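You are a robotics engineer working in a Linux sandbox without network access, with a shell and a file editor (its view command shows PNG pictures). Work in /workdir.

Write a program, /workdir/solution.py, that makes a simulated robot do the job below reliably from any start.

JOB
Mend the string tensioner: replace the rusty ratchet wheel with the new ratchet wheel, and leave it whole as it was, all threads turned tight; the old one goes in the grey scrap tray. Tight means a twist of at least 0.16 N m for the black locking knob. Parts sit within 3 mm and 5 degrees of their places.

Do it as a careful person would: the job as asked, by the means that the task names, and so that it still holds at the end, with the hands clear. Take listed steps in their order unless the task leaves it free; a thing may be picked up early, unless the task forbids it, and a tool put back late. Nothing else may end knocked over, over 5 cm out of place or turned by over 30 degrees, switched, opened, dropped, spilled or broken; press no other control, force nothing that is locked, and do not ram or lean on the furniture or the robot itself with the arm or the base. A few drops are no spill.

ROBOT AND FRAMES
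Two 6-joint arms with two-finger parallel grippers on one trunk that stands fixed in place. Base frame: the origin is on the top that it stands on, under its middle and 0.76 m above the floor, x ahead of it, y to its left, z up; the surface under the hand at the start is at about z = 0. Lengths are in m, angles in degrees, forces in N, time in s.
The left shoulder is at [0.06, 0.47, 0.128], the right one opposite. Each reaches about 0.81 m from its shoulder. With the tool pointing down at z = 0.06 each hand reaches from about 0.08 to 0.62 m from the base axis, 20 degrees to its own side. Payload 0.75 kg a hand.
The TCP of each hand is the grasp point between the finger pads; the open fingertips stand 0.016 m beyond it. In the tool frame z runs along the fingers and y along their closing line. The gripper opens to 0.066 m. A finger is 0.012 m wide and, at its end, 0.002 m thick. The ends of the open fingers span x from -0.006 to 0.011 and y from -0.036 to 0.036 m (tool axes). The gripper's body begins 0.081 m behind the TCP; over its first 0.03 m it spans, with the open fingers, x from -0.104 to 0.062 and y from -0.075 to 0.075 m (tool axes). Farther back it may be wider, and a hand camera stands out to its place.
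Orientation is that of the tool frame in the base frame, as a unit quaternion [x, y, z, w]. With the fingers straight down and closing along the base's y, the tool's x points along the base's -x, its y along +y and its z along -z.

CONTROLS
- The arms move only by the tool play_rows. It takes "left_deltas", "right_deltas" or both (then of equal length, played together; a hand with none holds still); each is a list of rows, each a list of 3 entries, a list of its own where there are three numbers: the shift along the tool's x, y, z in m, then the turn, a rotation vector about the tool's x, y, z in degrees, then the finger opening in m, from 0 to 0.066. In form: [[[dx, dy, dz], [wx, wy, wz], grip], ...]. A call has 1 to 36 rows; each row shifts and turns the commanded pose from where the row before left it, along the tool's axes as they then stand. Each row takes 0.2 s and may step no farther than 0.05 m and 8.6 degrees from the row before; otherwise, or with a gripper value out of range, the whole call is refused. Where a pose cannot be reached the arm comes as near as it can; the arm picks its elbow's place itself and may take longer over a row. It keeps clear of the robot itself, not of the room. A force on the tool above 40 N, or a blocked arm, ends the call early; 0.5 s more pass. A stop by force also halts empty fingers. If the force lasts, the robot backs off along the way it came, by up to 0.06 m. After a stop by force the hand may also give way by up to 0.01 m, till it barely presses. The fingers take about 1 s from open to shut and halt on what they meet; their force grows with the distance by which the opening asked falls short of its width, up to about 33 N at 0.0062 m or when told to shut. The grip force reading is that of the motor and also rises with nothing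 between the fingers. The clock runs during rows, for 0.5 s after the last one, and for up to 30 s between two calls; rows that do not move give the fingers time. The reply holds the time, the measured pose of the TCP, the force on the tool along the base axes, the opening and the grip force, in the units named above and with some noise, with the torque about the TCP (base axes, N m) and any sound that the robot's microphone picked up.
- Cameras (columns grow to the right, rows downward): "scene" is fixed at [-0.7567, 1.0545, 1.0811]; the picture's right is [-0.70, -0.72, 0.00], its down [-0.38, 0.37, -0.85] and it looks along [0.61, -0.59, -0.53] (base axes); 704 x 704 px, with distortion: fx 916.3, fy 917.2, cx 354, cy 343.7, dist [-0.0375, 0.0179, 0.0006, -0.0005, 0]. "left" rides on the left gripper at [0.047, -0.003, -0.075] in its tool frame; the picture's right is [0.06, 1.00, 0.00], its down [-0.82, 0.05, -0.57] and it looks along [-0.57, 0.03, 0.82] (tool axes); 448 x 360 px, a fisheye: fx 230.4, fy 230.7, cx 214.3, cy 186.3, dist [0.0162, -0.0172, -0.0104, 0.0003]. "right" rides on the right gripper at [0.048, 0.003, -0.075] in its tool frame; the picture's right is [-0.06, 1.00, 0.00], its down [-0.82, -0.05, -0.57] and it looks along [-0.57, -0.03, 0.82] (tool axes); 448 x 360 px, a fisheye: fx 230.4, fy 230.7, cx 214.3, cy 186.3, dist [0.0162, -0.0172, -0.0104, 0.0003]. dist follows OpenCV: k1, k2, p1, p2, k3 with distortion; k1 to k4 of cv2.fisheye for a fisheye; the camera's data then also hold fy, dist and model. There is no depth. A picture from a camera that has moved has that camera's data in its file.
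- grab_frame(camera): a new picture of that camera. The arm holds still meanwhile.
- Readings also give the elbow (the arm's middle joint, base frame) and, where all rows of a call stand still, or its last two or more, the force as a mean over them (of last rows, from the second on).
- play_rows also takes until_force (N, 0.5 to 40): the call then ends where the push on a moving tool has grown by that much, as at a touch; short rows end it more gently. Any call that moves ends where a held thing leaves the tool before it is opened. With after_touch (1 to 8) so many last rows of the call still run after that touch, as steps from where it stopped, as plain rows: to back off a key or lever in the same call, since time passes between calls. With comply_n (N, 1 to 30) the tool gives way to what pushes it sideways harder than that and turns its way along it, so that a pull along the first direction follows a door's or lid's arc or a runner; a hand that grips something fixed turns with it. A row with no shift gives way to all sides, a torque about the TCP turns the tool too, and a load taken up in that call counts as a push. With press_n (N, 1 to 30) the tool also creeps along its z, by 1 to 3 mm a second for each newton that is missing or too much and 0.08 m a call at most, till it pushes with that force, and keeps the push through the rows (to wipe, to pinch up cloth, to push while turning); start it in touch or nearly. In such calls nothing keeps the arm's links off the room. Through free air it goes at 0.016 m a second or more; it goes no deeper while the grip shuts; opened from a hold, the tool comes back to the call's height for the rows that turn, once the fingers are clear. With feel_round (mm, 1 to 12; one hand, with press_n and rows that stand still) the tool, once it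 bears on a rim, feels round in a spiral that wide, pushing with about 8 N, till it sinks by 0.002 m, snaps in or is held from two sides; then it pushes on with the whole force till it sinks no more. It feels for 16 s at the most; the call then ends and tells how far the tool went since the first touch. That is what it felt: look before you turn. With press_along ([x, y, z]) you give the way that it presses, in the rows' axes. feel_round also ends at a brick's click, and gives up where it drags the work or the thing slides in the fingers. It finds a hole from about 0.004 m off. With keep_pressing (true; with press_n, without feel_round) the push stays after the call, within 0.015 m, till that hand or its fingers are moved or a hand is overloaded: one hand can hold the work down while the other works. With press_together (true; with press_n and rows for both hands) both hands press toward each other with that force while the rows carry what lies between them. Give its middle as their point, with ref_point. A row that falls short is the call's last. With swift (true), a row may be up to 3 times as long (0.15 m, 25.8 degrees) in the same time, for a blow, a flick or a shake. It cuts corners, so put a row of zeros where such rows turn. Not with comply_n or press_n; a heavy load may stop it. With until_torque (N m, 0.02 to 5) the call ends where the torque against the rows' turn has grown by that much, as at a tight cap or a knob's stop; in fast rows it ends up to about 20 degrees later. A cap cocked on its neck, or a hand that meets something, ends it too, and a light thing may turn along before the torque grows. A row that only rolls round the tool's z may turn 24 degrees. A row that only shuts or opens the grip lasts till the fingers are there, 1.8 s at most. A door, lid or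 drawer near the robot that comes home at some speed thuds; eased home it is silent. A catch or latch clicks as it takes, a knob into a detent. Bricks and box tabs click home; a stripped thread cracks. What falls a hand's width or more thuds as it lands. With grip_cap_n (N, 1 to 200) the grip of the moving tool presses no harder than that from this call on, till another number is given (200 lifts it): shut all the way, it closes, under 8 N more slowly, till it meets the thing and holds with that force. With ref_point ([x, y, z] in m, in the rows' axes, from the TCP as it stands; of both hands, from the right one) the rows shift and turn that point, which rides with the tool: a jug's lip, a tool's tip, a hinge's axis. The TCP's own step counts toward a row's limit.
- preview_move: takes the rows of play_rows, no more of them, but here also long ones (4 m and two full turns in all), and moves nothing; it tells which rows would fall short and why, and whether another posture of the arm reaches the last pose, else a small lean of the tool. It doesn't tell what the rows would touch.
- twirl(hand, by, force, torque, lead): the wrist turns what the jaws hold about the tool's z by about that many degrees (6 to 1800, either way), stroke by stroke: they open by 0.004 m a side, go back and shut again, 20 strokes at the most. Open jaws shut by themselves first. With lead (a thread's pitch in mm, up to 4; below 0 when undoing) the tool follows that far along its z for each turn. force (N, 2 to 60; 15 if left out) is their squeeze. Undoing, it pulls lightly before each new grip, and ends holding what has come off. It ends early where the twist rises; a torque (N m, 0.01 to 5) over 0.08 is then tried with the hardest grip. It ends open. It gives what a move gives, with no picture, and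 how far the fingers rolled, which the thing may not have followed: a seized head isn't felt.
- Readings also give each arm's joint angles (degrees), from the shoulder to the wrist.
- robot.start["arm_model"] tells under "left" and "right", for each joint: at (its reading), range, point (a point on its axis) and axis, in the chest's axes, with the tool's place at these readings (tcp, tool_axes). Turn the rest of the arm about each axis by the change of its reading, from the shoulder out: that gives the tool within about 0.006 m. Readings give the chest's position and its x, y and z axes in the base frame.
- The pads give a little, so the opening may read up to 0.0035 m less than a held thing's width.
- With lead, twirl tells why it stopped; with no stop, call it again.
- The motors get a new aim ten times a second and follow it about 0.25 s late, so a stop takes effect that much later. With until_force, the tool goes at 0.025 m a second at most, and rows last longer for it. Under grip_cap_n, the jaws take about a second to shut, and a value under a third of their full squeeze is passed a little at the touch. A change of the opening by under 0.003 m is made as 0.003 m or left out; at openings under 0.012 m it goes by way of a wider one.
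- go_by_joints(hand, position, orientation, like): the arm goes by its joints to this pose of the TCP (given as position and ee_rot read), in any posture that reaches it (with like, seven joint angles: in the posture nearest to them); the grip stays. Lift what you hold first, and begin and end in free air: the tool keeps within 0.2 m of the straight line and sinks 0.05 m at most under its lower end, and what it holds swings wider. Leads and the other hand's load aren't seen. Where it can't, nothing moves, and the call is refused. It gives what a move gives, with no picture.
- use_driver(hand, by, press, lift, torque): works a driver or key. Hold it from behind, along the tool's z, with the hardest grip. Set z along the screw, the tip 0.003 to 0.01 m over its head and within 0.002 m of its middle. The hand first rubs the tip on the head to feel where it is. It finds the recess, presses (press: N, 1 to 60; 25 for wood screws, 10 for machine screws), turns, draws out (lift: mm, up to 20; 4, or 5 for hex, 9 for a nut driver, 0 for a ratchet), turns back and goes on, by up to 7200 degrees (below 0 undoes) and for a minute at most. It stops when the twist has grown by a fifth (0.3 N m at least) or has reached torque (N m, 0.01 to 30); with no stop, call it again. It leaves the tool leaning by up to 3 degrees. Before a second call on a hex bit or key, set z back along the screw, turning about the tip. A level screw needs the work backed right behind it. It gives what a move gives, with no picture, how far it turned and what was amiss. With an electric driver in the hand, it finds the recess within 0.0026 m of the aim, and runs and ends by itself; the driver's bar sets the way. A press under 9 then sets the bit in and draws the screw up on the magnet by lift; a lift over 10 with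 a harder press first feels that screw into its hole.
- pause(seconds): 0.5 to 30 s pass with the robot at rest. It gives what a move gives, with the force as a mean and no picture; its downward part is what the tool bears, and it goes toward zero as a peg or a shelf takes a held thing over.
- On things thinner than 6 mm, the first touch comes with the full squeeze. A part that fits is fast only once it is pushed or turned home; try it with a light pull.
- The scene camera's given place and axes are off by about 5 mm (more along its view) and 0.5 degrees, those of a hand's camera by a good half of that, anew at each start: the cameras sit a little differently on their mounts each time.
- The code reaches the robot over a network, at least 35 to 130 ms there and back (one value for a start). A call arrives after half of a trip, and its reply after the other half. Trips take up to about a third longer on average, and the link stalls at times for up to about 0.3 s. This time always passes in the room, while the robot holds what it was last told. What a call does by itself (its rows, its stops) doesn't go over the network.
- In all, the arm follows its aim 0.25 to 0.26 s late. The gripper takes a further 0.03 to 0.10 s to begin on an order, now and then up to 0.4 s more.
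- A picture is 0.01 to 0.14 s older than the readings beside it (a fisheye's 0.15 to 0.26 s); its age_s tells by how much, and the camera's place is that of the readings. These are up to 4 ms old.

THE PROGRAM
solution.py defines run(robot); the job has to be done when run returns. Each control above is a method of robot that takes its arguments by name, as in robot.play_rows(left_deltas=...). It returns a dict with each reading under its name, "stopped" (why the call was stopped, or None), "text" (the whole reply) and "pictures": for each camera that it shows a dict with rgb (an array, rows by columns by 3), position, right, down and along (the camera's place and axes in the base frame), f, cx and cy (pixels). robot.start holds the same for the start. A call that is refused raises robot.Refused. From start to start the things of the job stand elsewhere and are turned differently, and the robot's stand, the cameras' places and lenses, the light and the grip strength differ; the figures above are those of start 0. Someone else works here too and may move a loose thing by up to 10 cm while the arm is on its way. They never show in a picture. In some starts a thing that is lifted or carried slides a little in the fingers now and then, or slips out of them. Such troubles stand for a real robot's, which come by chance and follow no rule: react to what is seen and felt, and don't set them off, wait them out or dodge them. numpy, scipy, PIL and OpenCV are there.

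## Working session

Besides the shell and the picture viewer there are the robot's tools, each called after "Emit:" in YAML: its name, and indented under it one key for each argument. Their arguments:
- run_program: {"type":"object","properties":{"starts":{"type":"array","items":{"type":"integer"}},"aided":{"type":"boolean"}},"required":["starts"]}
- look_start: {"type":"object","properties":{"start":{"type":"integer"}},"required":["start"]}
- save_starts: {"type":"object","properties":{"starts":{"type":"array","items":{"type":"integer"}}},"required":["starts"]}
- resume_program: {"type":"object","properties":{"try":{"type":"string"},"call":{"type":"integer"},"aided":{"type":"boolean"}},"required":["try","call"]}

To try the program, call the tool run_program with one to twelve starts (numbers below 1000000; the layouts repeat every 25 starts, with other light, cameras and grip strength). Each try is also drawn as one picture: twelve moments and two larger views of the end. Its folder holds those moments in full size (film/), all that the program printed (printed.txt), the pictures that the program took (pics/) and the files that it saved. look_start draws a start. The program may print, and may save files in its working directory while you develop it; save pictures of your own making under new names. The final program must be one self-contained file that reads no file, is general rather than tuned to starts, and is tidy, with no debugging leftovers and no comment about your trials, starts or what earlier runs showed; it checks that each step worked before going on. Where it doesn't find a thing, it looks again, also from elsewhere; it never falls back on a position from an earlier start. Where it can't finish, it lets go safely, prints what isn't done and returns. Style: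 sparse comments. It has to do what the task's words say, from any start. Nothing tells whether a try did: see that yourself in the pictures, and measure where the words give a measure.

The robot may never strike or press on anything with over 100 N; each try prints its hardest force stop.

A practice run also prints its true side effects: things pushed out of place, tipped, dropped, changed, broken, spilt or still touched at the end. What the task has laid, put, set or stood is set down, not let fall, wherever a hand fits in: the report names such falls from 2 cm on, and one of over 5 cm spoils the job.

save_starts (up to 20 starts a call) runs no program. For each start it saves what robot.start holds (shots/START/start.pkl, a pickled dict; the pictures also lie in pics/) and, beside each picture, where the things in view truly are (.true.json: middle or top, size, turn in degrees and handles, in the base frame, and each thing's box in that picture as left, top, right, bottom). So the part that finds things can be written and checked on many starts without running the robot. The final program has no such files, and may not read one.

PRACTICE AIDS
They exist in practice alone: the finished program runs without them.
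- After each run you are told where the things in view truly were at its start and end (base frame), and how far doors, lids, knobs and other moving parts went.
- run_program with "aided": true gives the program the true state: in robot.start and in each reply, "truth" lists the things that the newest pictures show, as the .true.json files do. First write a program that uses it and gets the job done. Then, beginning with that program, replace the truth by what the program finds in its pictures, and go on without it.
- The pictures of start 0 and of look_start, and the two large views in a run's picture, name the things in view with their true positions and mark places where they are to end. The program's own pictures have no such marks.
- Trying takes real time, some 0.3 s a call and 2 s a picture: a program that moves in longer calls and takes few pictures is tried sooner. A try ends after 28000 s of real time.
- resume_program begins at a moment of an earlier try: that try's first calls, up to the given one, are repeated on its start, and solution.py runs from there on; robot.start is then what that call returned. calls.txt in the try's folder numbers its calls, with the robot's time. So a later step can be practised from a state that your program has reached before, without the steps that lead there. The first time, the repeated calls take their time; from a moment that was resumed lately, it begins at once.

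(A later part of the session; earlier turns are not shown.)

```bash
cd /workdir; python3 -c "
from PIL import Image
W=Image.new('RGB',(1792,720))
for i,n in enumerate(['003_right','006_right']):
    W.paste(Image.open(f'runs/003_start0/pics/{n}.png').resize((896,720),Image.LANCZOS),(i*896,0))
W.save('v/a.png')
"; cat runs/003_start0/pics/006_right.json; python3 -c "
import pickle
L=pickle.load(open('runs/003_start0/log.pkl','rb'))
print([k for k in L[0]]); print(L[2]['taken'],L[2]['text']); print(L[2]['truth'])
"
```

```text
{"position": [0.2661, -0.0893, 0.241], "right": [-0.8427, 0.5382, -0.0141], "down": [0.445, 0.711, 0.5446], "along": [0.3031, 0.4526, -0.8386], "f": 230.4, "cx": 214.3, "cy": 186.3, "fy": 230.7, "dist": [0.0162, -0.0172, -0.0104, 0.0003], "model": "fisheye", "age_s": 0.221}['stopped', 'text', 'time', 'left_position', 'left_ee_rot', 'left_wrist_force', 'left_ft_torque', 'left_gripper_width', 'left_grip_force', 'left_joint angles', 'left_elbow', 'right_position', 'right_ee_rot', 'right_wrist_force', 'right_ft_torque', 'right_gripper_width', 'right_grip_force', 'right_joint angles', 'right_elbow', "right joints allow a turn about the tool's z of", 'chest position', 'chest axes', 'truth', 'pictures']
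 taken
[{'name': 'tensioner base', 'centre': [0.29, -0.054, 0.061], 'size': [0.19, 0.124, 0.121], 'yaw': -76.0, 'tilt': 0, 'foot_top_z': [0.0, 0.121]}, {'name': 'new ratchet wheel', 'centre': [0.217, 0.25, 0.016], 'size': [0.052, 0.052, 0.015], 'yaw': 8.0, 'tilt': 0, 'foot_top_z': [0.008, 0.023]}, {'name': 'brass drum half', 'centre': [0.29, -0.054, 0.052], 'size': [0.048, 0.048, 0.014], 'yaw': -76.0, 'tilt': 0, 'foot_top_z': [0.045, 0.059]}, {'name': 'blue drum half', 'centre': [0.29, -0.054, 0.066], 'size': [0.048, 0.048, 0.014], 'yaw': -76.0, 'tilt': 0, 'foot_top_z': [0.059, 0.073]}, {'name': 'white nylon collar', 'centre': [0.29, -0.054, 0.081], 'size': [0.026, 0.026, 0.016], 'yaw': -76.0, 'tilt': 0, 'foot_top_z': [0.073, 0.089]}, {'name': 'red hand wheel', 'centre': [0.29, -0.054, 0.098], 'size': [0.052, 0.052, 0.018], 'yaw': -76.0, 'tilt': 0, 'foot_top_z': [0.089, 0.107]}, {'name': 'black locking knob', 'centre': [0.29, -0.054, 0.12], 'size': [0.034, 0.034, 0.025], 'yaw': -76.0, 'tilt': 0, 'foot_top_z': [0.108, 0.133]}, {'name': 'rusty ratchet wheel', 'centre': [0.29, -0.054, 0.038], 'size': [0.052, 0.052, 0.015], 'yaw': -76.0, 'tilt': 0, 'foot_top_z': [0.03, 0.045]}, {'name': 'winder scrap', 'top': [0.295, -0.33, 0.004], 'size': [0.114, 0.094], 'yaw': -114.0}, {'name': 'tensioner leaflet', 'centre': [0.536, -0.09, 0.133], 'size': [0.42, 0.193, 0.265], 'yaw': -85.0, 'tilt': 0, 'foot_top_z': [0.0, 0.265]}, {'name': 'string hook', 'centre': [0.403, 0.603, 0.006], 'size': [0.099, 0.015, 0.011], 'yaw': 96.0, 'tilt': 0, 'foot_top_z': [0.0, 0.011]}, {'name': 'stringing awl', 'centre': [0.396, 0.667, 0.006], 'size': [0.152, 0.013, 0.013], 'yaw': 70.0, 'tilt': 0, 'foot_top_z': [0.0, 0.013]}, {'name': 'grey scrap tray', 'centre': [0.295, -0.33, 0.016], 'size': [0.12, 0.1, 0.032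], 'yaw': -114.0, 'tilt': 0, 'foot_top_z': [0.0, 0.032]}, {'name': 'purple racket string', 'centre': [0.64, 0.457, 0.001], 'corners': [[0.349, 0.369, 0.006], [0.631, 0.29, 0.001], [0.907, 0.623, 0.001], [0.626, 0.806, 0.0]], 'top_z': 0.009}, {'name': 'spare part board', 'centre': [0.244, 0.222, 0.01], 'size': [0.09, 0.09, 0.02], 'yaw': -98.0, 'tilt': 0, 'foot_top_z': [0.0, 0.02]}, {'name': 'torn-off packet strip', 'centre': [0.614, 0.664, 0.0], 'corners': [[0.56, 0.67, 0.0], [0.663, 0.64, 0.0], [0.669, 0.658, 0.0], [0.565, 0.688, 0.0]], 'top_z': 0.0, 'own_corners': [[0.663, 0.64, 0.0], [0.669, 0.658, 0.0], [0.565, 0.688, 0.0], [0.56, 0.67, 0.0]], 'lies_open': 1.0}]
```

View /workdir/v/a.png

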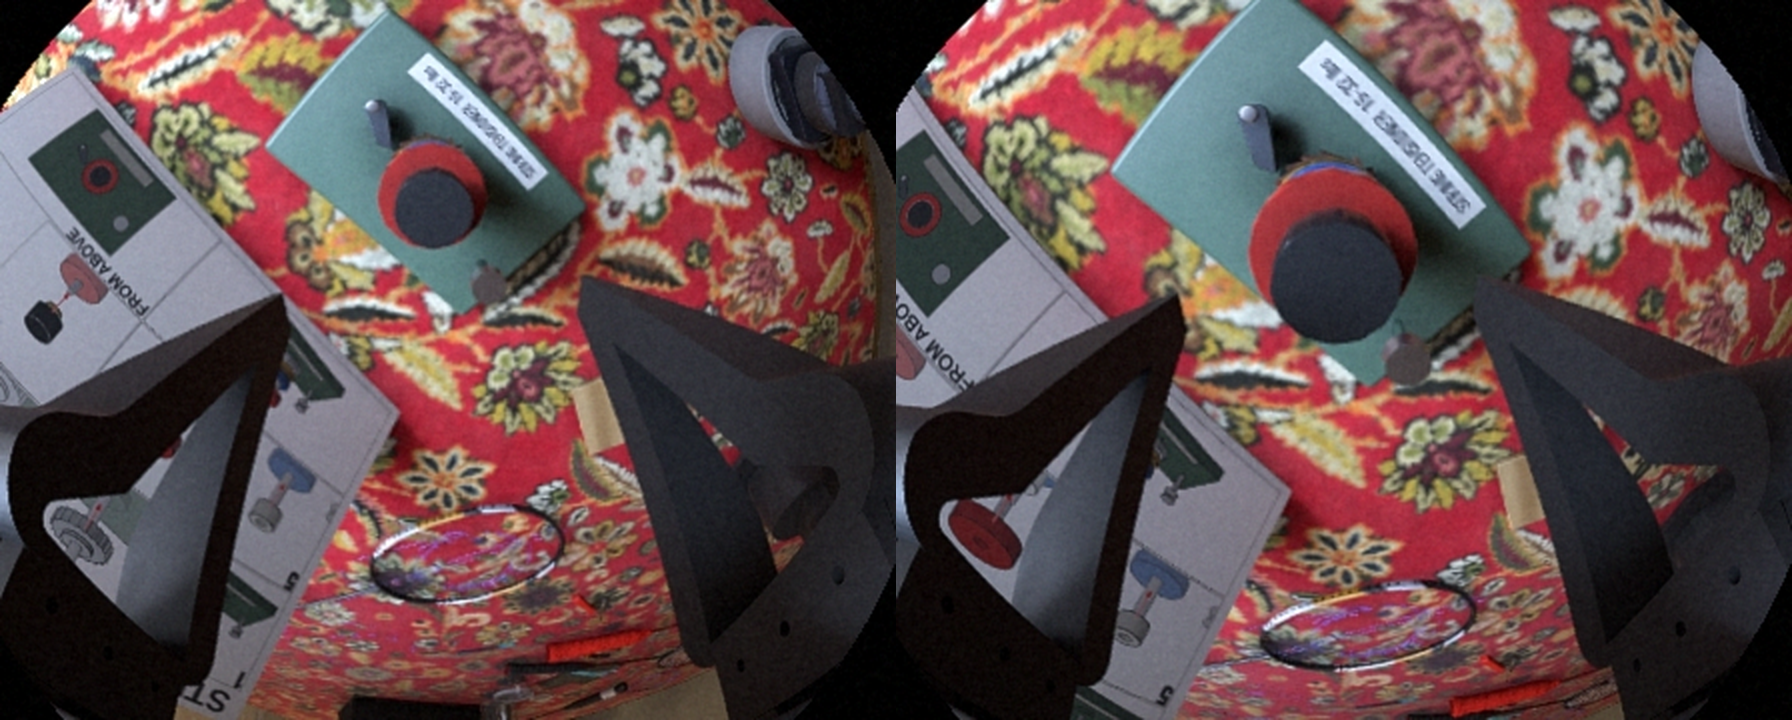

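```bash
cd /workdir; cat > kin.py <<'EOF'
import numpy as np
from scipy.spatial.transform import Rotation as Rot
def rotv(v): return Rot.from_rotvec(v).as_matrix()
class Kin:
    J=[0,1,3,4,5,6]
    def __init__(s,start,side):
        m=start['arm_model'][side]
        c=np.array(start['chest position'])
        s.q0=np.radians(m['at'])[s.J]
        s.pt=np.array(m['point'])[s.J]+c
        s.ax=np.array(m['axis'])[s.J]; s.ax/=np.linalg.norm(s.ax,axis=1)[:,None]
        s.p0=np.array(m['tcp'])+c
        s.R0=Rot.from_matrix(np.array(m['tool_axes']).T).as_matrix()
    def fk(s,q,jac=False):
        R=np.eye(3);t=np.zeros(3);A=[];P=[]
        for i in range(6):
            A.append(R@s.ax[i]);P.append(R@s.pt[i]+t)
            r=rotv(s.ax[i]*(q[i]-s.q0[i]))
            t=t+R@(s.pt[i]-r@s.pt[i]);R=R@r
        p=R@s.p0+t
        if not jac: return p,R@s.R0
        A=np.array(A)
        return p,R@s.R0,np.vstack([np.cross(A,p-np.array(P)).T,A.T])
    def ik(s,p,R,q):
        q=np.array(q,float)
        for _ in range(50):
            a,B,J=s.fk(q,True)
            e=np.r_[p-a,Rot.from_matrix(R@B.T).as_rotvec()]
            if np.abs(e).max()<1e-7:break
            d=np.linalg.solve(J.T@J+1e-6*np.eye(6),J.T@e)
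            q+=d*min(1,0.3/np.abs(d).max())
        return q
def down(yaw):
    return Rot.from_euler('z',yaw,degrees=True).as_matrix()@np.diag([-1.,1,-1])
EOF
cat > an1.py <<'EOF'
import pickle,re,numpy as np
from kin import *
np.set_printoptions(precision=2,suppress=True,linewidth=200)
st=pickle.load(open('shots/0/start.pkl','rb'))
K=Kin(st,'right')
L=[l for l in pickle.load(open('runs/003_start0/log.pkl','rb')) if 'time' in l]
cmds=[np.array([float(x) for x in re.search(r'cmd \[(.*?)\]',l).group(1).split()]) for l in open('runs/003_start0/printed.txt') if l.startswith('t ') and 'cmd' in l]
yaw=np.degrees(np.arctan2(-0.054+0.47,0.29-0.06))
pq=None
for i,(l,c) in enumerate(zip(L,cmds)):
    q=np.radians(l['right_joint angles'])[K.J]
    p,R=K.fk(q)
    qc=K.ik(c,down(yaw if i else yaw/2),q)
    e=(p-l['right_position'])*1000
    if pq is not None and i%1==0: print(e, np.degrees(qc-pq),np.degrees(q-qc))
    pq=qc
EOF
python3 an1.py | head -40
```

```text
[-0.34  0.27 -0.23] [ 19.25  45.16 -51.1   -0.01   5.94 -11.28] [ 0.15  0.07  0.02 -0.59  0.28  0.45]
[-0.33  0.16  0.2 ] [ -0.    -2.46  17.5    0.   -15.04   0.  ] [ 0.25  2.23 -0.48 -0.69  0.42  0.45]
[-0.27  0.38  0.08] [-0.21  0.22 -0.35 -0.    0.13 -0.21] [ 0.46  1.91  0.07 -0.69  0.09  0.66]
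[ 0.31 -0.23 -0.22] [-0.21  0.23 -0.36 -0.    0.13 -0.21] [ 0.37  1.68  0.43 -0.69 -0.05  0.57]
[ 0.11  0.18 -0.4 ] [-0.21  0.23 -0.36 -0.    0.14 -0.21] [ 0.38  1.45  0.59 -0.69 -0.18  0.58]
[-0.18 -0.11 -0.75] [-0.21  0.23 -0.37 -0.    0.14 -0.21] [ 0.38  1.22  0.66 -0.69 -0.22  0.49]
[-0.04  0.05  0.3 ] [ 0.21 -0.23  0.37  0.   -0.14  0.21] [ 0.18  1.35  0.19 -0.69 -0.08  0.28]
[0.04 0.16 0.1 ] [ 0.21 -0.23  0.36  0.   -0.14  0.21] [ 0.07  1.58 -0.17 -0.69  0.05  0.17]
[-0.39  0.27 -0.03] [ 0.21 -0.23  0.36  0.   -0.13  0.21] [ 0.16  1.81 -0.33 -0.69  0.19  0.26]
[-0.1   0.35 -0.06] [ 0.21 -0.22  0.35  0.   -0.13  0.21] [ 0.05  2.03 -0.48 -0.69  0.22  0.15]
[ 0.01  0.28 -0.23] [ 0.21 -0.22  0.35  0.   -0.13  0.21] [ 0.14  2.25 -0.33 -0.69  0.25  0.24]
[ 0.35 -0.37  0.51] [ 0.21 -0.22  0.35  0.   -0.13  0.21] [ 0.12  2.27 -0.48 -0.7   0.37  0.23]
[ 0.39 -0.36 -0.49] [ 0.21 -0.22  0.34  0.   -0.12  0.21] [ 0.11  2.19 -0.22 -0.7   0.3   0.22]
[-0.24  0.25 -0.09] [ 0.21 -0.21  0.34  0.   -0.12  0.21] [ 0.2   2.2  -0.26 -0.7   0.22  0.3 ]
[-0.11 -0.18 -0.5 ] [-0.21  0.21 -0.34 -0.    0.12 -0.21] [ 0.41  1.99  0.18 -0.7   0.1   0.52]
[-0.44 -0.03  0.13] [-0.21  0.22 -0.34 -0.    0.12 -0.21] [ 0.62  1.67  0.52 -0.7  -0.03  0.73]
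[-0.39  0.08 -0.47] [-0.21  0.22 -0.35 -0.    0.13 -0.21] [ 0.64  1.45  0.87 -0.69 -0.15  0.74]
[-0.05 -0.3   0.01] [-0.21  0.22 -0.35 -0.    0.13 -0.21] [ 0.45  1.23  0.72 -0.69 -0.08  0.65]
[-0.04 -0.11 -0.1 ] [ 0.12  0.4  -0.64  0.    0.24  0.12] [ 0.33  0.83  0.76 -0.69 -0.12  0.54]
[ 0.08 -0.22 -0.23] [ 0.12  0.41 -0.65  0.    0.24  0.12] [ 0.22  0.42  0.51 -0.69 -0.06  0.42]
[ 0.21 -0.2   0.02] [ 0.11  0.41 -0.66  0.    0.25  0.11] [ 0.1   0.01  0.46 -0.69 -0.11  0.31]
[-0.32 -0.2  -0.48] [ 0.11  0.41 -0.67  0.    0.25  0.11] [ 0.09 -0.01  0.43 -0.7  -0.06  0.19]
[-0.16 -0.    0.04] [-0.11 -0.41  0.67 -0.   -0.25 -0.11] [ 0.2   0.41 -0.34 -0.69  0.19  0.31]
[-0.11 -0.4  -0.36] [-0.11 -0.41  0.66 -0.   -0.25 -0.11] [ 0.32  0.82 -0.49 -0.69  0.34  0.42]
[-0.03 -0.23 -0.  ] [-0.12 -0.41  0.65 -0.   -0.24 -0.12] [ 0.43  1.23 -0.44 -0.69  0.38  0.54]
[ 0.05 -0.1  -0.12] [-0.12 -0.4   0.64 -0.   -0.24 -0.12] [ 0.45  1.63 -0.38 -0.69  0.42  0.65]
[-0.26  0.12 -0.53] [-0.12 -0.4   0.63 -0.   -0.23 -0.12] [ 0.47  2.03 -0.42 -0.69  0.35  0.57]
[ 0.28  0.1  -0.37] [-0.12 -0.4   0.62 -0.   -0.23 -0.12] [ 0.48  2.13 -0.24 -0.69  0.28  0.69]
[-0.44  0.43 -0.47] [-0.12 -0.39  0.62 -0.   -0.22 -0.12] [ 0.5   2.22 -0.36 -0.69  0.3   0.71]
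[ 0.18 -0.21 -0.38] [-0.12 -0.39  0.61 -0.   -0.22 -0.12] [ 0.42  1.91  0.13 -0.69  0.12  0.63]
[ 0.04 -0.08 -0.18] [ 0.12  0.39 -0.61  0.    0.22  0.12] [ 0.3   1.42  0.84 -0.69 -0.2   0.51]
[-0.31 -0.09 -0.23] [ 0.12  0.39 -0.62  0.    0.22  0.12] [ 0.18  1.03  1.06 -0.69 -0.32  0.39]
[-0.37  0.1   0.17] [ 0.12  0.4  -0.62  0.    0.23  0.12] [ 0.17  0.63  0.58 -0.69 -0.15  0.27]
[-0.24  0.04 -0.17] [ 0.12  0.4  -0.63  0.    0.23  0.12] [ 0.15  0.23  0.92 -0.69 -0.28  0.25]
[-0.38  0.08 -0.12] [ 0.    0.   -0.39 -0.    0.38 -0.  ] [ 0.15  0.23  0.6  -0.69 -0.17  0.25]
[-0.15 -0.02  0.13] [-0.    0.01 -0.39 -0.    0.39 -0.  ] [ 0.15  0.22  0.8  -0.69 -0.25  0.25]
[-0.12  0.38  0.12] [ 0.    0.01 -0.4  -0.    0.39 -0.  ] [ 0.15  0.21  0.79 -0.69 -0.44  0.25]
[0.   0.26 0.12] [-0.    0.01 -0.4  -0.    0.39 -0.  ] [ 0.15  0.2   0.8  -0.69 -0.33  0.25]
[0.23 0.25 0.46] [ 0.   -0.01  0.4   0.   -0.39  0.  ] [ 0.15  0.21  0.19 -0.69  0.06  0.25]
[ 0.23 -0.14 -0.07] [-0.   -0.01  0.4   0.   -0.39  0.  ] [ 0.15  0.22 -0.1  -0.69  0.35  0.35]
```

```bash
cd /workdir; cat > an2.py <<'EOF'
import pickle,re,numpy as np
from kin import *
np.set_printoptions(precision=3,suppress=True,linewidth=200)
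st=pickle.load(open('shots/0/start.pkl','rb'))
K=Kin(st,'right')
L=[l for l in pickle.load(open('runs/003_start0/log.pkl','rb')) if 'time' in l]
cmds=[np.array([float(x) for x in re.search(r'cmd \[(.*?)\]',l).group(1).split()]) for l in open('runs/003_start0/printed.txt') if l.startswith('t ') and 'cmd' in l]
yaw=np.degrees(np.arctan2(-0.054+0.47,0.29-0.06))
E=[];T=[]
for i,(l,c) in enumerate(zip(L,cmds)):
    q=np.radians(l['right_joint angles'])[K.J]
    p,R,J=K.fk(q,True)
    qc=K.ik(c,down(yaw if i else yaw/2),q)
    E.append(np.degrees(q-qc));T.append(J.T@np.r_[l['right_wrist_force'],l['right_ft_torque']])
E=np.array(E);T=np.array(T)
for j in range(6):
    A=np.c_[E[2:,j],np.ones(len(E)-2)]
    x=np.linalg.lstsq(A,T[2:,j],rcond=None)[0]
    print(j,x,'kp',x[0]*57.3,'res',np.std(A@x-T[2:,j]),'range',T[:,j].min(),T[:,j].max())
print(np.c_[E,T][:12])
EOF
python3 an2.py
```

```text
0 [ 1.465 -0.416] kp 83.94742183528862 res 0.22077385258944274 range -0.651828008495354 0.6055211567211372
1 [-0.223  0.524] kp -12.767053857487388 res 1.1235869767201447 range -1.62142392127938 2.141619046918259
2 [ 4.561 -1.071] kp 261.3666609775699 res 1.1431522996589152 range -3.6408221913219485 3.616718600717276
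3 [85.754 59.584] kp 4913.731969378726 res 0.1335188321391955 range -0.27497344644891003 0.3142349662402122
4 [-5.15  -0.152] kp -295.1160052625731 res 0.9326056494469674 range -2.6892543155266977 2.2812361671237027
5 [ 0.104 -0.049] kp 5.97022337505772 res 0.02407267379804967 range -0.06690345356025615 0.03916989668655335
[[ 0.297  0.827 -0.182 -0.504  0.22   0.269 -0.097 -0.083 -2.324 -0.043 -1.089 -0.043]
 [ 0.148  0.068  0.016 -0.594  0.279  0.453 -0.462  1.509  3.182 -0.083  2.281  0.03 ]
 [ 0.248  2.23  -0.483 -0.695  0.417  0.453 -0.178 -0.15  -3.229 -0.059 -2.61  -0.013]
 [ 0.459  1.907  0.071 -0.695  0.086  0.663  0.188  1.261 -0.018  0.134 -0.709  0.008]
 [ 0.368  1.681  0.43  -0.694 -0.047  0.573  0.299  0.994  0.112  0.156 -0.408  0.029]
 [ 0.377  1.453  0.593 -0.694 -0.183  0.582  0.606  1.607  1.888  0.314  0.658  0.02 ]
 [ 0.385  1.222  0.662 -0.694 -0.22   0.49   0.044  2.034  2.404  0.059  0.844  0.032]
 [ 0.177  1.353  0.193 -0.694 -0.083  0.282 -0.118  1.054  0.252  0.007 -0.4    0.01 ]
 [ 0.068  1.581 -0.17  -0.694  0.053  0.173 -0.331  0.236 -1.703 -0.13  -1.605 -0.001]
 [ 0.159  1.807 -0.329 -0.695  0.186  0.263 -0.014 -0.46  -2.959  0.006 -2.17   0.007]
 [ 0.048  2.03  -0.483 -0.695  0.217  0.153 -0.652 -0.952 -3.455 -0.275 -2.349 -0.033]
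 [ 0.137  2.251 -0.333 -0.695  0.246  0.242 -0.041 -0.717 -3.553 -0.03  -2.523 -0.013]]
```

```bash
cd /workdir; cat >> an2.py <<'EOF'
print()
W=np.array([np.r_[l['right_wrist_force'],l['right_ft_torque']] for l in L[:len(E)]])
A=np.c_[E[2:,[0,1,2,4,5]],np.ones(len(E)-2)]
x=np.linalg.lstsq(A,W[2:],rcond=None)[0]
print(x.T, np.std(A@x-W[2:],axis=0))
print(J)
print('JT M',J.T@x.T)
print('JvT M',J[:3].T@x.T[:3])
print('JwT M',J[3:].T@x.T[3:])
EOF
python3 an2.py | tail -32
```

```text
 [ 0.137  2.251 -0.333 -0.695  0.246  0.242 -0.041 -0.717 -3.553 -0.03  -2.523 -0.013]]

[[ 2.771  2.564 -3.719  3.635 -4.181 -0.284]
 [10.005  4.962 -6.45   6.561 -6.463 -2.808]
 [ 6.087 -0.523 -5.318  3.255 -4.033  0.904]
 [-0.248 -0.002  0.148 -0.39   0.198 -0.019]
 [ 0.09   0.016 -0.055  0.24  -0.088  0.018]
 [ 0.015 -0.006  0.004  0.02  -0.112  0.053]] [1.352 2.237 1.239 0.065 0.034 0.024]
[[-0.414  0.022 -0.098 -0.175 -0.096  0.   ]
 [ 0.23   0.04  -0.179  0.096 -0.175 -0.   ]
 [ 0.    -0.474 -0.297 -0.002  0.003  0.   ]
 [ 0.    -0.877 -0.877  0.48  -0.877  0.003]
 [ 0.     0.48   0.48   0.877  0.48  -0.02 ]
 [ 1.     0.     0.    -0.016 -0.012 -1.   ]]
JT M [[ 1.164  0.07   0.064  0.021  0.137 -0.474]
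 [-2.167  0.509  2.028 -0.746  1.349 -0.52 ]
 [-3.612 -0.977  2.944 -2.042  2.551  0.289]
 [ 0.418  0.041  0.069  0.007  0.142 -0.215]
 [-1.739 -1.107  1.314 -1.031  1.307  0.547]
 [-0.018  0.006 -0.002 -0.026  0.114 -0.053]]
JvT M [[ 1.149  0.077  0.06   0.     0.248 -0.527]
 [-2.428  0.5    2.184 -1.204  1.565 -0.546]
 [-3.873 -0.986  3.1   -2.499  2.767  0.263]
 [ 0.459  0.028  0.046 -0.016  0.123 -0.222]
 [-2.    -1.117  1.47  -1.488  1.521  0.522]
 [-0.    -0.    -0.    -0.    -0.     0.   ]]
JwT M [[ 0.015 -0.006  0.004  0.02  -0.112  0.053]
 [ 0.261  0.009 -0.156  0.458 -0.216  0.026]
 [ 0.261  0.009 -0.156  0.458 -0.216  0.026]
 [-0.041  0.013  0.023  0.023  0.02   0.006]
 [ 0.261  0.009 -0.156  0.457 -0.214  0.025]
 [-0.018  0.006 -0.002 -0.026  0.114 -0.053]]
```

```bash
cd /workdir; cat kin.py > solution.py; cat >> solution.py <<'EOF'
import pickle
LOG=[]
class Arm:
    def __init__(s,robot,side):
        s.robot,s.side=robot,side
        s.r=robot.start
        s.cp,s.cR=s.pose()
        s.g=0.066
    def pose(s):
        return np.array(s.r[s.side+'_position']),Rot.from_quat(s.r[s.side+'_ee_rot']).as_matrix()
    def rows(s,p,R,step=0.03,n=None):
        rv=Rot.from_matrix(s.cR.T@R).as_rotvec()
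        n=n or int(max(1,np.ceil(np.linalg.norm(p-s.cp)/step),np.ceil(np.degrees(np.linalg.norm(rv))/8)))
        out=[];Rc=s.cR
        for i in range(n):
            out.append([(Rc.T@(p-s.cp)/n).tolist(),np.degrees(rv/n).tolist(),s.g])
            Rc=Rc@Rot.from_rotvec(rv/n).as_matrix()
        return out
    def go(s,p,R,step=0.03,pic=True,**k):
        p=np.array(p,float)
        s.r=s.robot.play_rows(**{s.side+'_deltas':s.rows(p,R,step)},**k)
        s.cp,s.cR=p,R
        e=dict(cp=p,cR=R,r0=s.r)
        if pic:
            s.r=s.robot.pause(seconds=0.5)
            e['r']=s.r
            e['pic']=s.robot.grab_frame(camera=s.side)['pictures'][s.side]
        LOG.append(e)
def run(robot):
    T={x['name']:x for x in robot.start['truth']}
    c=np.array(T['black locking knob']['centre']);c[2]=0
    a=Arm(robot,'right')
    def Y(p): return np.degrees(np.arctan2(p[1]+0.47,p[0]-0.06))
    rng=np.random.default_rng(0)
    for p in ([0.3,-0.36,0.22],[0.2,-0.28,0.22],[0.33,-0.2,0.22],[0.17,-0.17,0.22]):
        a.go(p,down(Y(p)))
    a.go(c+[0,0,0.25],down(Y(c)))
    for i in range(10):
        p=c+[0,0,0.19]+rng.uniform(-1,1,3)*[0.04,0.04,0.015]
        a.go(p,down(Y(c)))
    p=c+[0,0,0.18]
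    for y in (-30,-60,0,30,60,0):
        a.go(p,down(Y(c)+y))
    for i in range(8):
        a.go(p+rng.uniform(-1,1,3)*0.006,down(Y(c)))
    q=np.array([c[0]+0.0,c[1]-0.16,0.18])
    a.go(q,down(Y(q)))
    for z in (0.12,0.07,0.05,0.07,0.12,0.18):
        q[2]=z
        a.go(q,down(Y(q)))
    pickle.dump((robot.start,LOG),open('log.pkl','wb'))
EOF
```

```text
(no output)
```

Emit:
run_program:
  starts: [0,4,9]
  aided: true

```text
start 0: the program ran to its end; ended at 92 s after 108 calls; force stops 0; side effects: none; picture: runs/004_start0/film.png
truly, at the start (base frame, m): tensioner base middle [0.29, -0.054, 0.061], turned -76.0 degrees; new ratchet wheel middle [0.217, 0.25, 0.016], turned 8.0 degrees; brass drum half middle [0.29, -0.054, 0.052], turned -76.0 degrees; blue drum half middle [0.29, -0.054, 0.066], turned -76.0 degrees; white nylon collar middle [0.29, -0.054, 0.081], turned -76.0 degrees; red hand wheel middle [0.29, -0.054, 0.098], turned -76.0 degrees; black locking knob middle [0.29, -0.054, 0.12], turned -76.0 degrees; rusty ratchet wheel middle [0.29, -0.054, 0.038], turned -76.0 degrees; winder scrap top [0.295, -0.33, 0.004], turned -114.0 degrees; string hook middle [0.403, 0.603, 0.006], turned 96.0 degrees; stringing awl middle [0.396, 0.667, 0.006], turned 70.0 degrees; grey scrap tray middle [0.295, -0.33, 0.016], turned -114.0 degrees; purple racket string middle [0.64, 0.457, 0.001]; spare part board middle [0.244, 0.222, 0.01], turned -98.0 degrees; torn-off packet strip middle [0.614, 0.664, 0.0], its own corners [[0.663, 0.64, 0.0], [0.669, 0.658, 0.0], [0.565, 0.688, 0.0], [0.56, 0.67, 0.0]], 100% lying open; clipper lever middle [0.508, 0.772, 0.013], turned to -0.0 degrees (shut 0.0, open 16.0)
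truly, at the end (base frame, m): tensioner base middle [0.29, -0.054, 0.061], turned -76.0 degrees; new ratchet wheel middle [0.217, 0.25, 0.016], turned 8.0 degrees; brass drum half middle [0.29, -0.054, 0.052], turned -76.0 degrees; blue drum half middle [0.29, -0.054, 0.066], turned -76.0 degrees; white nylon collar middle [0.29, -0.054, 0.081], turned -76.0 degrees; red hand wheel middle [0.29, -0.054, 0.098], turned -76.0 degrees; black locking knob middle [0.29, -0.054, 0.12], turned -76.0 degrees; rusty ratchet wheel middle [0.29, -0.054, 0.038], turned -76.0 degrees; winder scrap top [0.295, -0.33, 0.004], turned -114.0 degrees; grey scrap tray middle [0.295, -0.33, 0.016], turned -114.0 degrees; tensioner leaflet middle [0.536, -0.09, 0.133], turned -85.0 degrees; string hook middle [0.403, 0.603, 0.006], turned 96.0 degrees; stringing awl middle [0.396, 0.667, 0.006], turned 70.0 degrees; purple racket string middle [0.64, 0.457, 0.001]; spare part board middle [0.244, 0.222, 0.01], turned -98.0 degrees; torn-off packet strip middle [0.614, 0.664, 0.0], its own corners [[0.663, 0.64, 0.0], [0.669, 0.658, 0.0], [0.565, 0.688, 0.0], [0.56, 0.67, 0.0]], 100% lying open
truly, parts that move: clipper lever turns from 0 (shut) to 16 (open) degrees: -0 at the start, -0 to -0 on the way, -0 at the end

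start 4: the program ran to its end; ended at 84 s after 108 calls; force stops 1, the hardest at 40 N; side effects: none; picture: runs/004_start4/film.png
truly, at the start (base frame, m): tensioner base middle [0.229, 0.041, 0.061], turned -119.0 degrees; new ratchet wheel middle [0.297, 0.283, 0.015], turned 126.0 degrees; brass drum half middle [0.229, 0.041, 0.052], turned -119.0 degrees; blue drum half middle [0.229, 0.041, 0.066], turned -119.0 degrees; white nylon collar middle [0.229, 0.041, 0.081], turned -119.0 degrees; red hand wheel middle [0.229, 0.041, 0.098], turned -119.0 degrees; black locking knob middle [0.229, 0.041, 0.12], turned -119.0 degrees; rusty ratchet wheel middle [0.229, 0.041, 0.038], turned -119.0 degrees; winder scrap top [0.343, -0.312, 0.004], turned -93.0 degrees; spare part board middle [0.255, 0.25, 0.01], turned -99.0 degrees; tensioner leaflet middle [0.543, -0.074, 0.133], turned -93.0 degrees; grey scrap tray middle [0.343, -0.312, 0.016], turned -93.0 degrees
truly, at the end (base frame, m): tensioner base middle [0.229, 0.041, 0.061], turned -119.0 degrees; new ratchet wheel middle [0.297, 0.283, 0.015], turned 126.0 degrees; brass drum half middle [0.229, 0.041, 0.052], turned -119.0 degrees; blue drum half middle [0.229, 0.041, 0.066], turned -119.0 degrees; white nylon collar middle [0.229, 0.041, 0.081], turned -119.0 degrees; red hand wheel middle [0.229, 0.041, 0.098], turned -119.0 degrees; black locking knob middle [0.229, 0.041, 0.12], turned -119.0 degrees; rusty ratchet wheel middle [0.229, 0.041, 0.038], turned -119.0 degrees; winder scrap top [0.343, -0.312, 0.004], turned -93.0 degrees; grey scrap tray middle [0.343, -0.312, 0.016], turned -93.0 degrees; spare part board middle [0.255, 0.25, 0.01], turned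 -99.0 degrees; tensioner leaflet middle [0.543, -0.074, 0.133], turned -93.0 degrees

start 9: the program ran to its end; ended at 88 s after 108 calls; force stops 0; side effects: none; picture: runs/004_start9/film.png
truly, at the start (base frame, m): tensioner base middle [0.23, -0.052, 0.061], turned -63.0 degrees; new ratchet wheel middle [0.218, 0.247, 0.015], turned 39.0 degrees; brass drum half middle [0.23, -0.052, 0.052], turned -63.0 degrees; blue drum half middle [0.23, -0.052, 0.066], turned -63.0 degrees; white nylon collar middle [0.23, -0.052, 0.081], turned -63.0 degrees; red hand wheel middle [0.23, -0.052, 0.098], turned -63.0 degrees; black locking knob middle [0.23, -0.052, 0.12], turned -63.0 degrees; rusty ratchet wheel middle [0.23, -0.052, 0.038], turned -63.0 degrees; winder scrap top [0.315, -0.302, 0.004], turned -78.0 degrees; grey scrap tray middle [0.315, -0.302, 0.016], turned -78.0 degrees; string hook middle [0.403, 0.603, 0.006], turned 96.0 degrees; stringing awl middle [0.396, 0.667, 0.006], turned 70.0 degrees; tensioner leaflet middle [0.535, -0.148, 0.133], turned -84.0 degrees; purple racket string middle [0.64, 0.457, 0.001]; spare part board middle [0.256, 0.265, 0.01], turned -67.0 degrees; torn-off packet strip middle [0.614, 0.664, 0.0], its own corners [[0.663, 0.64, 0.0], [0.669, 0.658, 0.0], [0.565, 0.688, 0.0], [0.56, 0.67, 0.0]], 100% lying open
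truly, at the end (base frame, m): tensioner base middle [0.23, -0.052, 0.061], turned -63.0 degrees; new ratchet wheel middle [0.218, 0.247, 0.015], turned 39.0 degrees; brass drum half middle [0.23, -0.052, 0.052], turned -63.0 degrees; blue drum half middle [0.23, -0.052, 0.066], turned -63.0 degrees; white nylon collar middle [0.23, -0.052, 0.081], turned -63.0 degrees; red hand wheel middle [0.23, -0.052, 0.098], turned -63.0 degrees; black locking knob middle [0.23, -0.052, 0.12], turned -63.0 degrees; rusty ratchet wheel middle [0.23, -0.052, 0.038], turned -63.0 degrees; winder scrap top [0.315, -0.302, 0.004], turned -78.0 degrees; grey scrap tray middle [0.315, -0.302, 0.016], turned -78.0 degrees; string hook middle [0.403, 0.603, 0.006], turned 96.0 degrees; stringing awl middle [0.396, 0.667, 0.006], turned 70.0 degrees; tensioner leaflet middle [0.535, -0.148, 0.133], turned -84.0 degrees; purple racket string middle [0.64, 0.457, 0.001]; spare part board middle [0.256, 0.265, 0.01], turned -67.0 degrees; torn-off packet strip middle [0.614, 0.664, 0.0], its own corners [[0.663, 0.64, 0.0], [0.669, 0.658, 0.0], [0.565, 0.688, 0.0], [0.56, 0.67, 0.0]], 100% lying open
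```

```bash
cd /workdir; ls runs
```

```text
003_start0
004_start0
004_start4
004_start9
```

```bash
cd /workdir; cat > an3.py <<'EOF'
import pickle,sys,numpy as np
from kin import *
np.set_printoptions(precision=2,suppress=True,linewidth=200)
st,L=pickle.load(open(f'runs/004_start{sys.argv[1]}/log.pkl','rb'))
K=Kin(st,'right');pq=K.q0
for i,e in enumerate(L):
    l=e['r']
    q=np.radians(l['right_joint angles'])[K.J]
    q0=np.radians(e['r0']['right_joint angles'])[K.J]
    qc=K.ik(e['cp'],e['cR'],q)
    if len(sys.argv)>2:
        if e['r0']['stopped']: print(i,e['cp'],e['r0']['stopped'],np.degrees(q),l['right_wrist_force'],e['r0']['text'][-400:])
    else: print(i,np.degrees(q[1:3]).round(0),''.join('+' if x>0.3 else '-' if x<-0.3 else '.' for x in np.degrees(qc-pq)),np.degrees(q-qc),np.abs(np.degrees(q-q0)).max().round(1),l['right_mean force'])
    pq=qc
EOF
python3 an3.py 4 1; python3 an3.py 9
```

```text
9 [0.26 0.   0.2 ] stopped in row 3 (right hand): the force on the tool passed its limit at 40 N (the readings are from after the stop) (hand on the other arm); the commanded pose is now the measured one [ 70.9  27.1  50.7  -0.2 106.4  -2. ] [-5.6, -17.2, -10.4] 91, 0.3678]
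right joints allow a turn about the tool's z of: [170.0, -170.0]
chest position: [-0.0, 0.0001, 0.128]
chest axes: [[1.0, 0.0, 0.0], [0.0, 1.0, 0.0], [0.0, 0.0, 1.0]]
stops so far: 1, the hardest at 40 N
stopped in row 3 (right hand): the force on the tool passed its limit at 40 N (the readings are from after the stop) (hand on the other arm); the commanded pose is now the measured one
16 [0.23 0.04 0.18] stopped in row 4 (right hand): the arm was blocked (hand on the other arm); the commanded pose is now the measured one [ 78.6  29.1  52.1   0.9 103.4  53.3] [-0.1, -1.7, -0.5] 8.6, 29.1, 0.0, 52.1, 0.9, 103.4, 53.4]
right_elbow: [0.099, -0.2759, 0.3609]
right joints allow a turn about the tool's z of: [120.0, -220.0]
chest position: [-0.0, 0.0001, 0.128]
chest axes: [[1.0, 0.0, 0.0], [0.0, 1.0, 0.0], [0.0, 0.0, 1.0]]
stops so far: 2, the hardest at 40 N
stopped in row 4 (right hand): the arm was blocked (hand on the other arm); the commanded pose is now the measured one
0 [-17. 110.] +-+.-- [-0.14  0.59 -0.11 -0.1   0.17  0.33] 0.3 [7.0, 1.95, 3.36]
1 [-23. 115.] +-+.+. [ 0.39  0.53  0.23 -0.6  -0.51  0.55] 0.3 [4.71, 4.29, 1.05]
2 [ 4. 87.] -+-.+. [ 0.5  -0.44  0.37 -0.6  -0.18  0.24] 0.3 [-6.08, -5.23, -4.11]
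3 [ -6. 100.] +-+.-. [ 0.44  1.46 -0.25 -0.8   0.04  0.46] 0.2 [3.4, 7.1, 1.63]
4 [20. 59.] -+-.+. [ 0.44 -0.05  0.47 -0.8  -0.28  0.25] 0.5 [-4.33, -10.5, -5.88]
5 [18. 78.] --+.-- [ 0.37  1.92 -0.13 -0.7   0.16  0.28] 0.2 [4.13, 10.9, 2.01]
6 [21. 67.] ++-.++ [ 0.02  0.09  0.49 -0.71 -0.33 -0.07] 0.2 [-2.37, -9.01, -3.41]
7 [23. 66.] -+-.-- [ 0.36 -0.16  0.46 -0.7   0.25  0.37] 0.1 [-4.15, -9.57, -2.7]
8 [27. 62.] -+-.-- [ 0.4  -0.14  0.37 -0.7   0.41  0.52] 0.1 [-4.85, -9.55, -2.2]
9 [16. 78.] --+.-- [ 0.45  1.93 -0.25 -0.7   0.26  0.47] 0.3 [4.9, 10.71, 2.49]
10 [22. 66.] ++-.++ [ 0.07 -0.05  0.3  -0.7  -0.11  0.08] 0.3 [-3.02, -10.73, -4.46]
11 [18. 78.] --+.-- [ 0.51  2.01 -0.2  -0.7   0.34  0.62] 0.3 [3.08, 11.33, 2.04]
12 [19. 71.] ++-.++ [-0.03 -0.    0.45 -0.7  -0.2   0.09] 0.2 [-2.8, -10.26, -4.04]
13 [19. 71.] --+.+- [ 0.48  1.68 -0.13 -0.7  -0.21  0.5 ] 0.1 [1.8, 5.41, -0.11]
14 [25. 62.] -+-.+- [ 0.32 -0.13  0.52 -0.7  -0.25  0.33] 0.3 [-5.7, -10.54, -4.35]
15 [21. 74.] +-+.-+ [ 0.14  2.17 -0.43 -0.72  0.51  0.06] 0.3 [5.33, 11.5, 2.33]
16 [21. 74.] .....+ [ 0.15  2.18 -0.43 -0.84  0.52  0.16] 0.1 [4.2, 9.7, 1.04]
17 [20. 74.] .....- [ 0.24  1.87 -0.03 -0.8   0.2   0.85] 0.1 [3.35, 7.0, -0.16]
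18 [20. 74.] .....- [ 0.23  1.78 -0.03 -0.88  0.21  0.95] 0.1 [1.72, 4.06, -1.2]
19 [20. 74.] .....- [ 0.23  1.68 -0.04 -0.96  0.23  0.74] 0.1 [1.85, 3.8, -1.17]
20 [20. 74.] .....+ [ 0.24  1.67 -0.03 -0.9   0.1   0.15] 0.1 [0.98, 3.07, -1.72]
21 [20. 75.] -.+.-- [ 0.47  1.6  -0.21 -0.9   0.35  0.48] 0.1 [3.19, 9.38, 2.43]
22 [20. 74.] .+-.+. [ 0.43  1.28  0.38 -0.9  -0.12  0.45] 0.2 [-1.76, -3.57, -4.15]
23 [20. 72.] ++-.++ [ 0.09  0.7   0.29 -0.9  -0.04  0.11] 0.2 [-2.16, -6.76, -4.16]
24 [20. 74.] .-+.-. [ 0.09  1.52 -0.35 -0.9   0.58  0.21] 0.2 [3.44, 7.98, 2.78]
25 [20. 74.] --+..- [ 0.46  1.75 -0.49 -0.9   0.49  0.48] 0.1 [3.26, 9.3, 2.44]
26 [20. 74.] -.-.+- [ 0.35  1.74  0.05 -0.9  -0.05  0.46] 0.1 [0.13, 2.09, -2.94]
27 [20. 73.] ++-.++ [ 0.06  1.01  0.48 -0.9  -0.04  0.18] 0.1 [-1.29, -4.32, -3.99]
28 [20. 74.] .++.-. [ 0.26  0.68 -0.29 -0.8   0.46  0.37] 0.1 [1.78, 4.93, 3.19]
29 [ -7. 109.] --+.-- [ 0.58  1.28 -0.33 -0.8   0.3   0.65] 0.3 [3.94, 7.11, 1.85]
30 [ -6. 117.] .++.-. [ 0.48 -0.32 -0.23 -0.8   0.3   0.65] 0.3 [-0.43, 0.37, 3.72]
31 [ -1. 123.] .++.-. [ 0.38 -0.33 -0.33 -0.9   0.41  0.65] 0.3 [-0.27, 0.78, 4.09]
32 [  1. 124.] .++.-. [ 0.38 -0.3  -0.32 -0.9   0.26  0.65] 0.2 [-0.12, 0.68, 3.78]
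33 [  0. 123.] .--.+. [ 0.28  1.27  0.37 -0.9  -0.19  0.65] 0.2 [-0.12, 0.71, -5.88]
34 [ -4. 118.] .--.+. [ 0.28  1.28  0.37 -1.   -0.    0.65] 0.3 [0.28, 1.06, -5.43]
35 [ -7. 110.] .--.+. [ 0.28  1.08  0.57 -1.   -0.2   0.55] 0.3 [1.18, 0.78, -4.98]
```

```bash
cd /workdir; python3 -c "
import pickle,numpy as np
from scipy.spatial.transform import Rotation as Rot
np.set_printoptions(precision=3,suppress=True,linewidth=200)
for s in list(range(0,25))+[25,26,29]:
    t=pickle.load(open(f'shots/{s}/start.pkl','rb'))
    o=[]
    for h in ('left','right'):
        R=Rot.from_quat(t[h+'_ee_rot']).as_matrix(); p=t['pictures'][h]
        o.append((np.array(t[h+'_position']),round(np.degrees(np.arctan2(-R[1,0],-R[0,0])))))
    print(s,*o[0],*o[1],p['f'],p['cx'],p['cy'],p['dist'],R.T@(p['position']-t['right_position']),R.T@p['along'],t['pictures']['scene']['position'],t['pictures']['scene']['f'])
"
```

```text
0 [0.396 0.471 0.281] 0 [ 0.388 -0.45   0.285] 0 230.4 214.3 186.3 [ 0.016 -0.017 -0.01   0.   ] [ 0.048  0.004 -0.076] [-0.573 -0.034  0.819] [-0.757  1.054  1.081] 916.3
1 [0.3   0.47  0.326] 0 [ 0.271 -0.319  0.365] 0 230.4 214.3 186.3 [ 0.016 -0.017 -0.01   0.   ] [ 0.047  0.002 -0.076] [-0.574 -0.034  0.818] [-0.273  0.699  0.759] 663.8
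2 [0.397 0.47  0.281] 0 [ 0.297 -0.294  0.285] 0 230.4 214.3 186.3 [ 0.016 -0.017 -0.01   0.   ] [ 0.047  0.002 -0.076] [-0.572 -0.035  0.819] [-0.223 -0.478  0.854] 811.2
3 [0.283 0.061 0.283] 0 [ 0.332 -0.255  0.285] 0 230.4 214.3 186.3 [ 0.016 -0.017 -0.01   0.   ] [ 0.048  0.003 -0.076] [-0.575 -0.036  0.818] [-0.28  0.67  1.06] 916.3
4 [0.28  0.075 0.284] 0 [ 0.257 -0.134  0.317] 0 230.4 214.3 186.3 [ 0.016 -0.017 -0.01   0.   ] [ 0.047  0.003 -0.076] [-0.574 -0.035  0.818] [-0.366 -0.608  0.553] 811.8
5 [0.397 0.471 0.28 ] 0 [ 0.377 -0.345  0.285] 0 230.4 214.3 186.3 [ 0.016 -0.017 -0.01   0.   ] [ 0.049  0.003 -0.076] [-0.573 -0.036  0.818] [-0.533  1.245  1.168] 916.3
6 [0.397 0.47  0.281] 0 [ 0.349 -0.459  0.286] 0 230.4 214.3 186.3 [ 0.016 -0.017 -0.01   0.   ] [ 0.047  0.004 -0.076] [-0.575 -0.034  0.818] [-0.285  0.581  0.851] 598.1
7 [0.397 0.471 0.283] 0 [ 0.313 -0.483  0.286] 0 230.4 214.3 186.3 [ 0.016 -0.017 -0.01   0.   ] [ 0.048  0.003 -0.076] [-0.573 -0.036  0.819] [-0.398  1.209  1.289] 916.3
8 [0.397 0.47  0.301] 0 [ 0.298 -0.387  0.307] 0 230.4 214.3 186.3 [ 0.016 -0.017 -0.01   0.   ] [ 0.047  0.003 -0.076] [-0.573 -0.036  0.818] [-0.269  0.719  0.694] 587.0
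9 [0.397 0.47  0.281] 0 [ 0.348 -0.394  0.286] 0 230.4 214.3 186.3 [ 0.016 -0.017 -0.01   0.   ] [ 0.048  0.002 -0.075] [-0.575 -0.035  0.817] [-0.208 -0.509  0.837] 896.9
10 [0.3   0.47  0.326] 0 [ 0.297 -0.36   0.332] 0 230.4 214.3 186.3 [ 0.016 -0.017 -0.01   0.   ] [ 0.047  0.002 -0.075] [-0.575 -0.034  0.817] [-0.261 -0.515  0.827] 774.8
11 [0.397 0.47  0.28 ] 0 [ 0.289 -0.206  0.284] 0 230.4 214.3 186.3 [ 0.016 -0.017 -0.01   0.   ] [ 0.047  0.003 -0.076] [-0.573 -0.038  0.819] [-0.387 -0.519  0.659] 857.9
12 [0.397 0.471 0.281] 0 [ 0.377 -0.469  0.285] 0 230.4 214.3 186.3 [ 0.016 -0.017 -0.01   0.   ] [ 0.047  0.002 -0.076] [-0.573 -0.034  0.819] [-0.232  0.755  0.674] 581.3
13 [0.3   0.47  0.326] 0 [ 0.286 -0.366  0.364] 0 230.4 214.3 186.3 [ 0.016 -0.017 -0.01   0.   ] [ 0.047  0.004 -0.076] [-0.574 -0.034  0.818] [-0.434 -0.605  0.558] 898.3
14 [0.284 0.062 0.283] 0 [ 0.29  -0.203  0.285] 0 230.4 214.3 186.3 [ 0.016 -0.017 -0.01   0.   ] [ 0.047  0.003 -0.076] [-0.575 -0.034  0.817] [-0.134 -0.561  0.787] 802.8
15 [0.3   0.47  0.326] 0 [ 0.289 -0.204  0.321] 0 230.4 214.3 186.3 [ 0.016 -0.017 -0.01   0.   ] [ 0.048  0.003 -0.076] [-0.577 -0.034  0.816] [-0.37  -0.511  0.785] 814.4
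16 [0.301 0.47  0.327] 0 [ 0.3   -0.47   0.326] 0 230.4 214.3 186.3 [ 0.016 -0.017 -0.01   0.   ] [ 0.047  0.002 -0.076] [-0.573 -0.033  0.819] [-0.619  0.819  0.952] 795.7
17 [0.397 0.47  0.282] 0 [ 0.381 -0.412  0.285] 0 230.4 214.3 186.3 [ 0.016 -0.017 -0.01   0.   ] [ 0.048  0.002 -0.076] [-0.575 -0.036  0.817] [-0.468  0.893  0.829] 810.6
18 [0.3   0.47  0.326] 0 [ 0.271 -0.32   0.331] 0 230.4 214.3 186.3 [ 0.016 -0.017 -0.01   0.   ] [ 0.047  0.002 -0.075] [-0.575 -0.034  0.818] [-0.202  0.482  0.971] 916.3
19 [0.279 0.083 0.283] 0 [ 0.314 -0.164  0.284] 0 230.4 214.3 186.3 [ 0.016 -0.017 -0.01   0.   ] [ 0.049  0.003 -0.076] [-0.575 -0.032  0.818] [-0.304 -0.542  0.694] 908.7
20 [0.397 0.471 0.281] 0 [ 0.351 -0.402  0.285] 0 230.4 214.3 186.3 [ 0.016 -0.017 -0.01   0.   ] [ 0.047  0.003 -0.076] [-0.574 -0.036  0.818] [-0.535  0.574  1.127] 916.3
21 [0.3   0.47  0.326] 0 [ 0.269 -0.321  0.362] 0 230.4 214.3 186.3 [ 0.016 -0.017 -0.01   0.   ] [ 0.048  0.002 -0.076] [-0.573 -0.035  0.819] [-0.233 -0.62   0.73 ] 854.7
22 [0.3   0.47  0.326] 0 [ 0.254 -0.364  0.363] 0 230.4 214.3 186.3 [ 0.016 -0.017 -0.01   0.   ] [ 0.047  0.002 -0.076] [-0.575 -0.034  0.817] [-0.271  0.559  0.901] 847.3
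23 [0.3   0.47  0.326] 0 [ 0.3   -0.292  0.317] 0 230.4 214.3 186.3 [ 0.016 -0.017 -0.01   0.   ] [ 0.048  0.003 -0.076] [-0.574 -0.034  0.818] [-0.792  1.422  1.585] 916.3
24 [0.396 0.469 0.281] 0 [ 0.348 -0.462  0.286] 0 230.4 214.3 186.3 [ 0.016 -0.017 -0.01   0.   ] [ 0.047  0.004 -0.076] [-0.573 -0.034  0.819] [-0.261  0.711  1.246] 820.6
25 [0.397 0.471 0.281] 0 [ 0.401 -0.405  0.285] 0 230.4 214.3 186.3 [ 0.016 -0.017 -0.01   0.   ] [ 0.047  0.003 -0.076] [-0.575 -0.033  0.817] [-0.445  0.857  0.938] 805.6
26 [0.3   0.47  0.326] 0 [ 0.307 -0.477  0.319] 0 230.4 214.3 186.3 [ 0.016 -0.017 -0.01   0.   ] [ 0.048  0.003 -0.076] [-0.575 -0.036  0.817] [-0.259  0.623  0.817] 640.8
29 [0.28  0.078 0.284] 0 [ 0.31  -0.172  0.284] 0 230.4 214.3 186.3 [ 0.016 -0.017 -0.01   0.   ] [ 0.047  0.003 -0.076] [-0.572 -0.035  0.819] [-0.08  -0.491  0.914] 751.9
```

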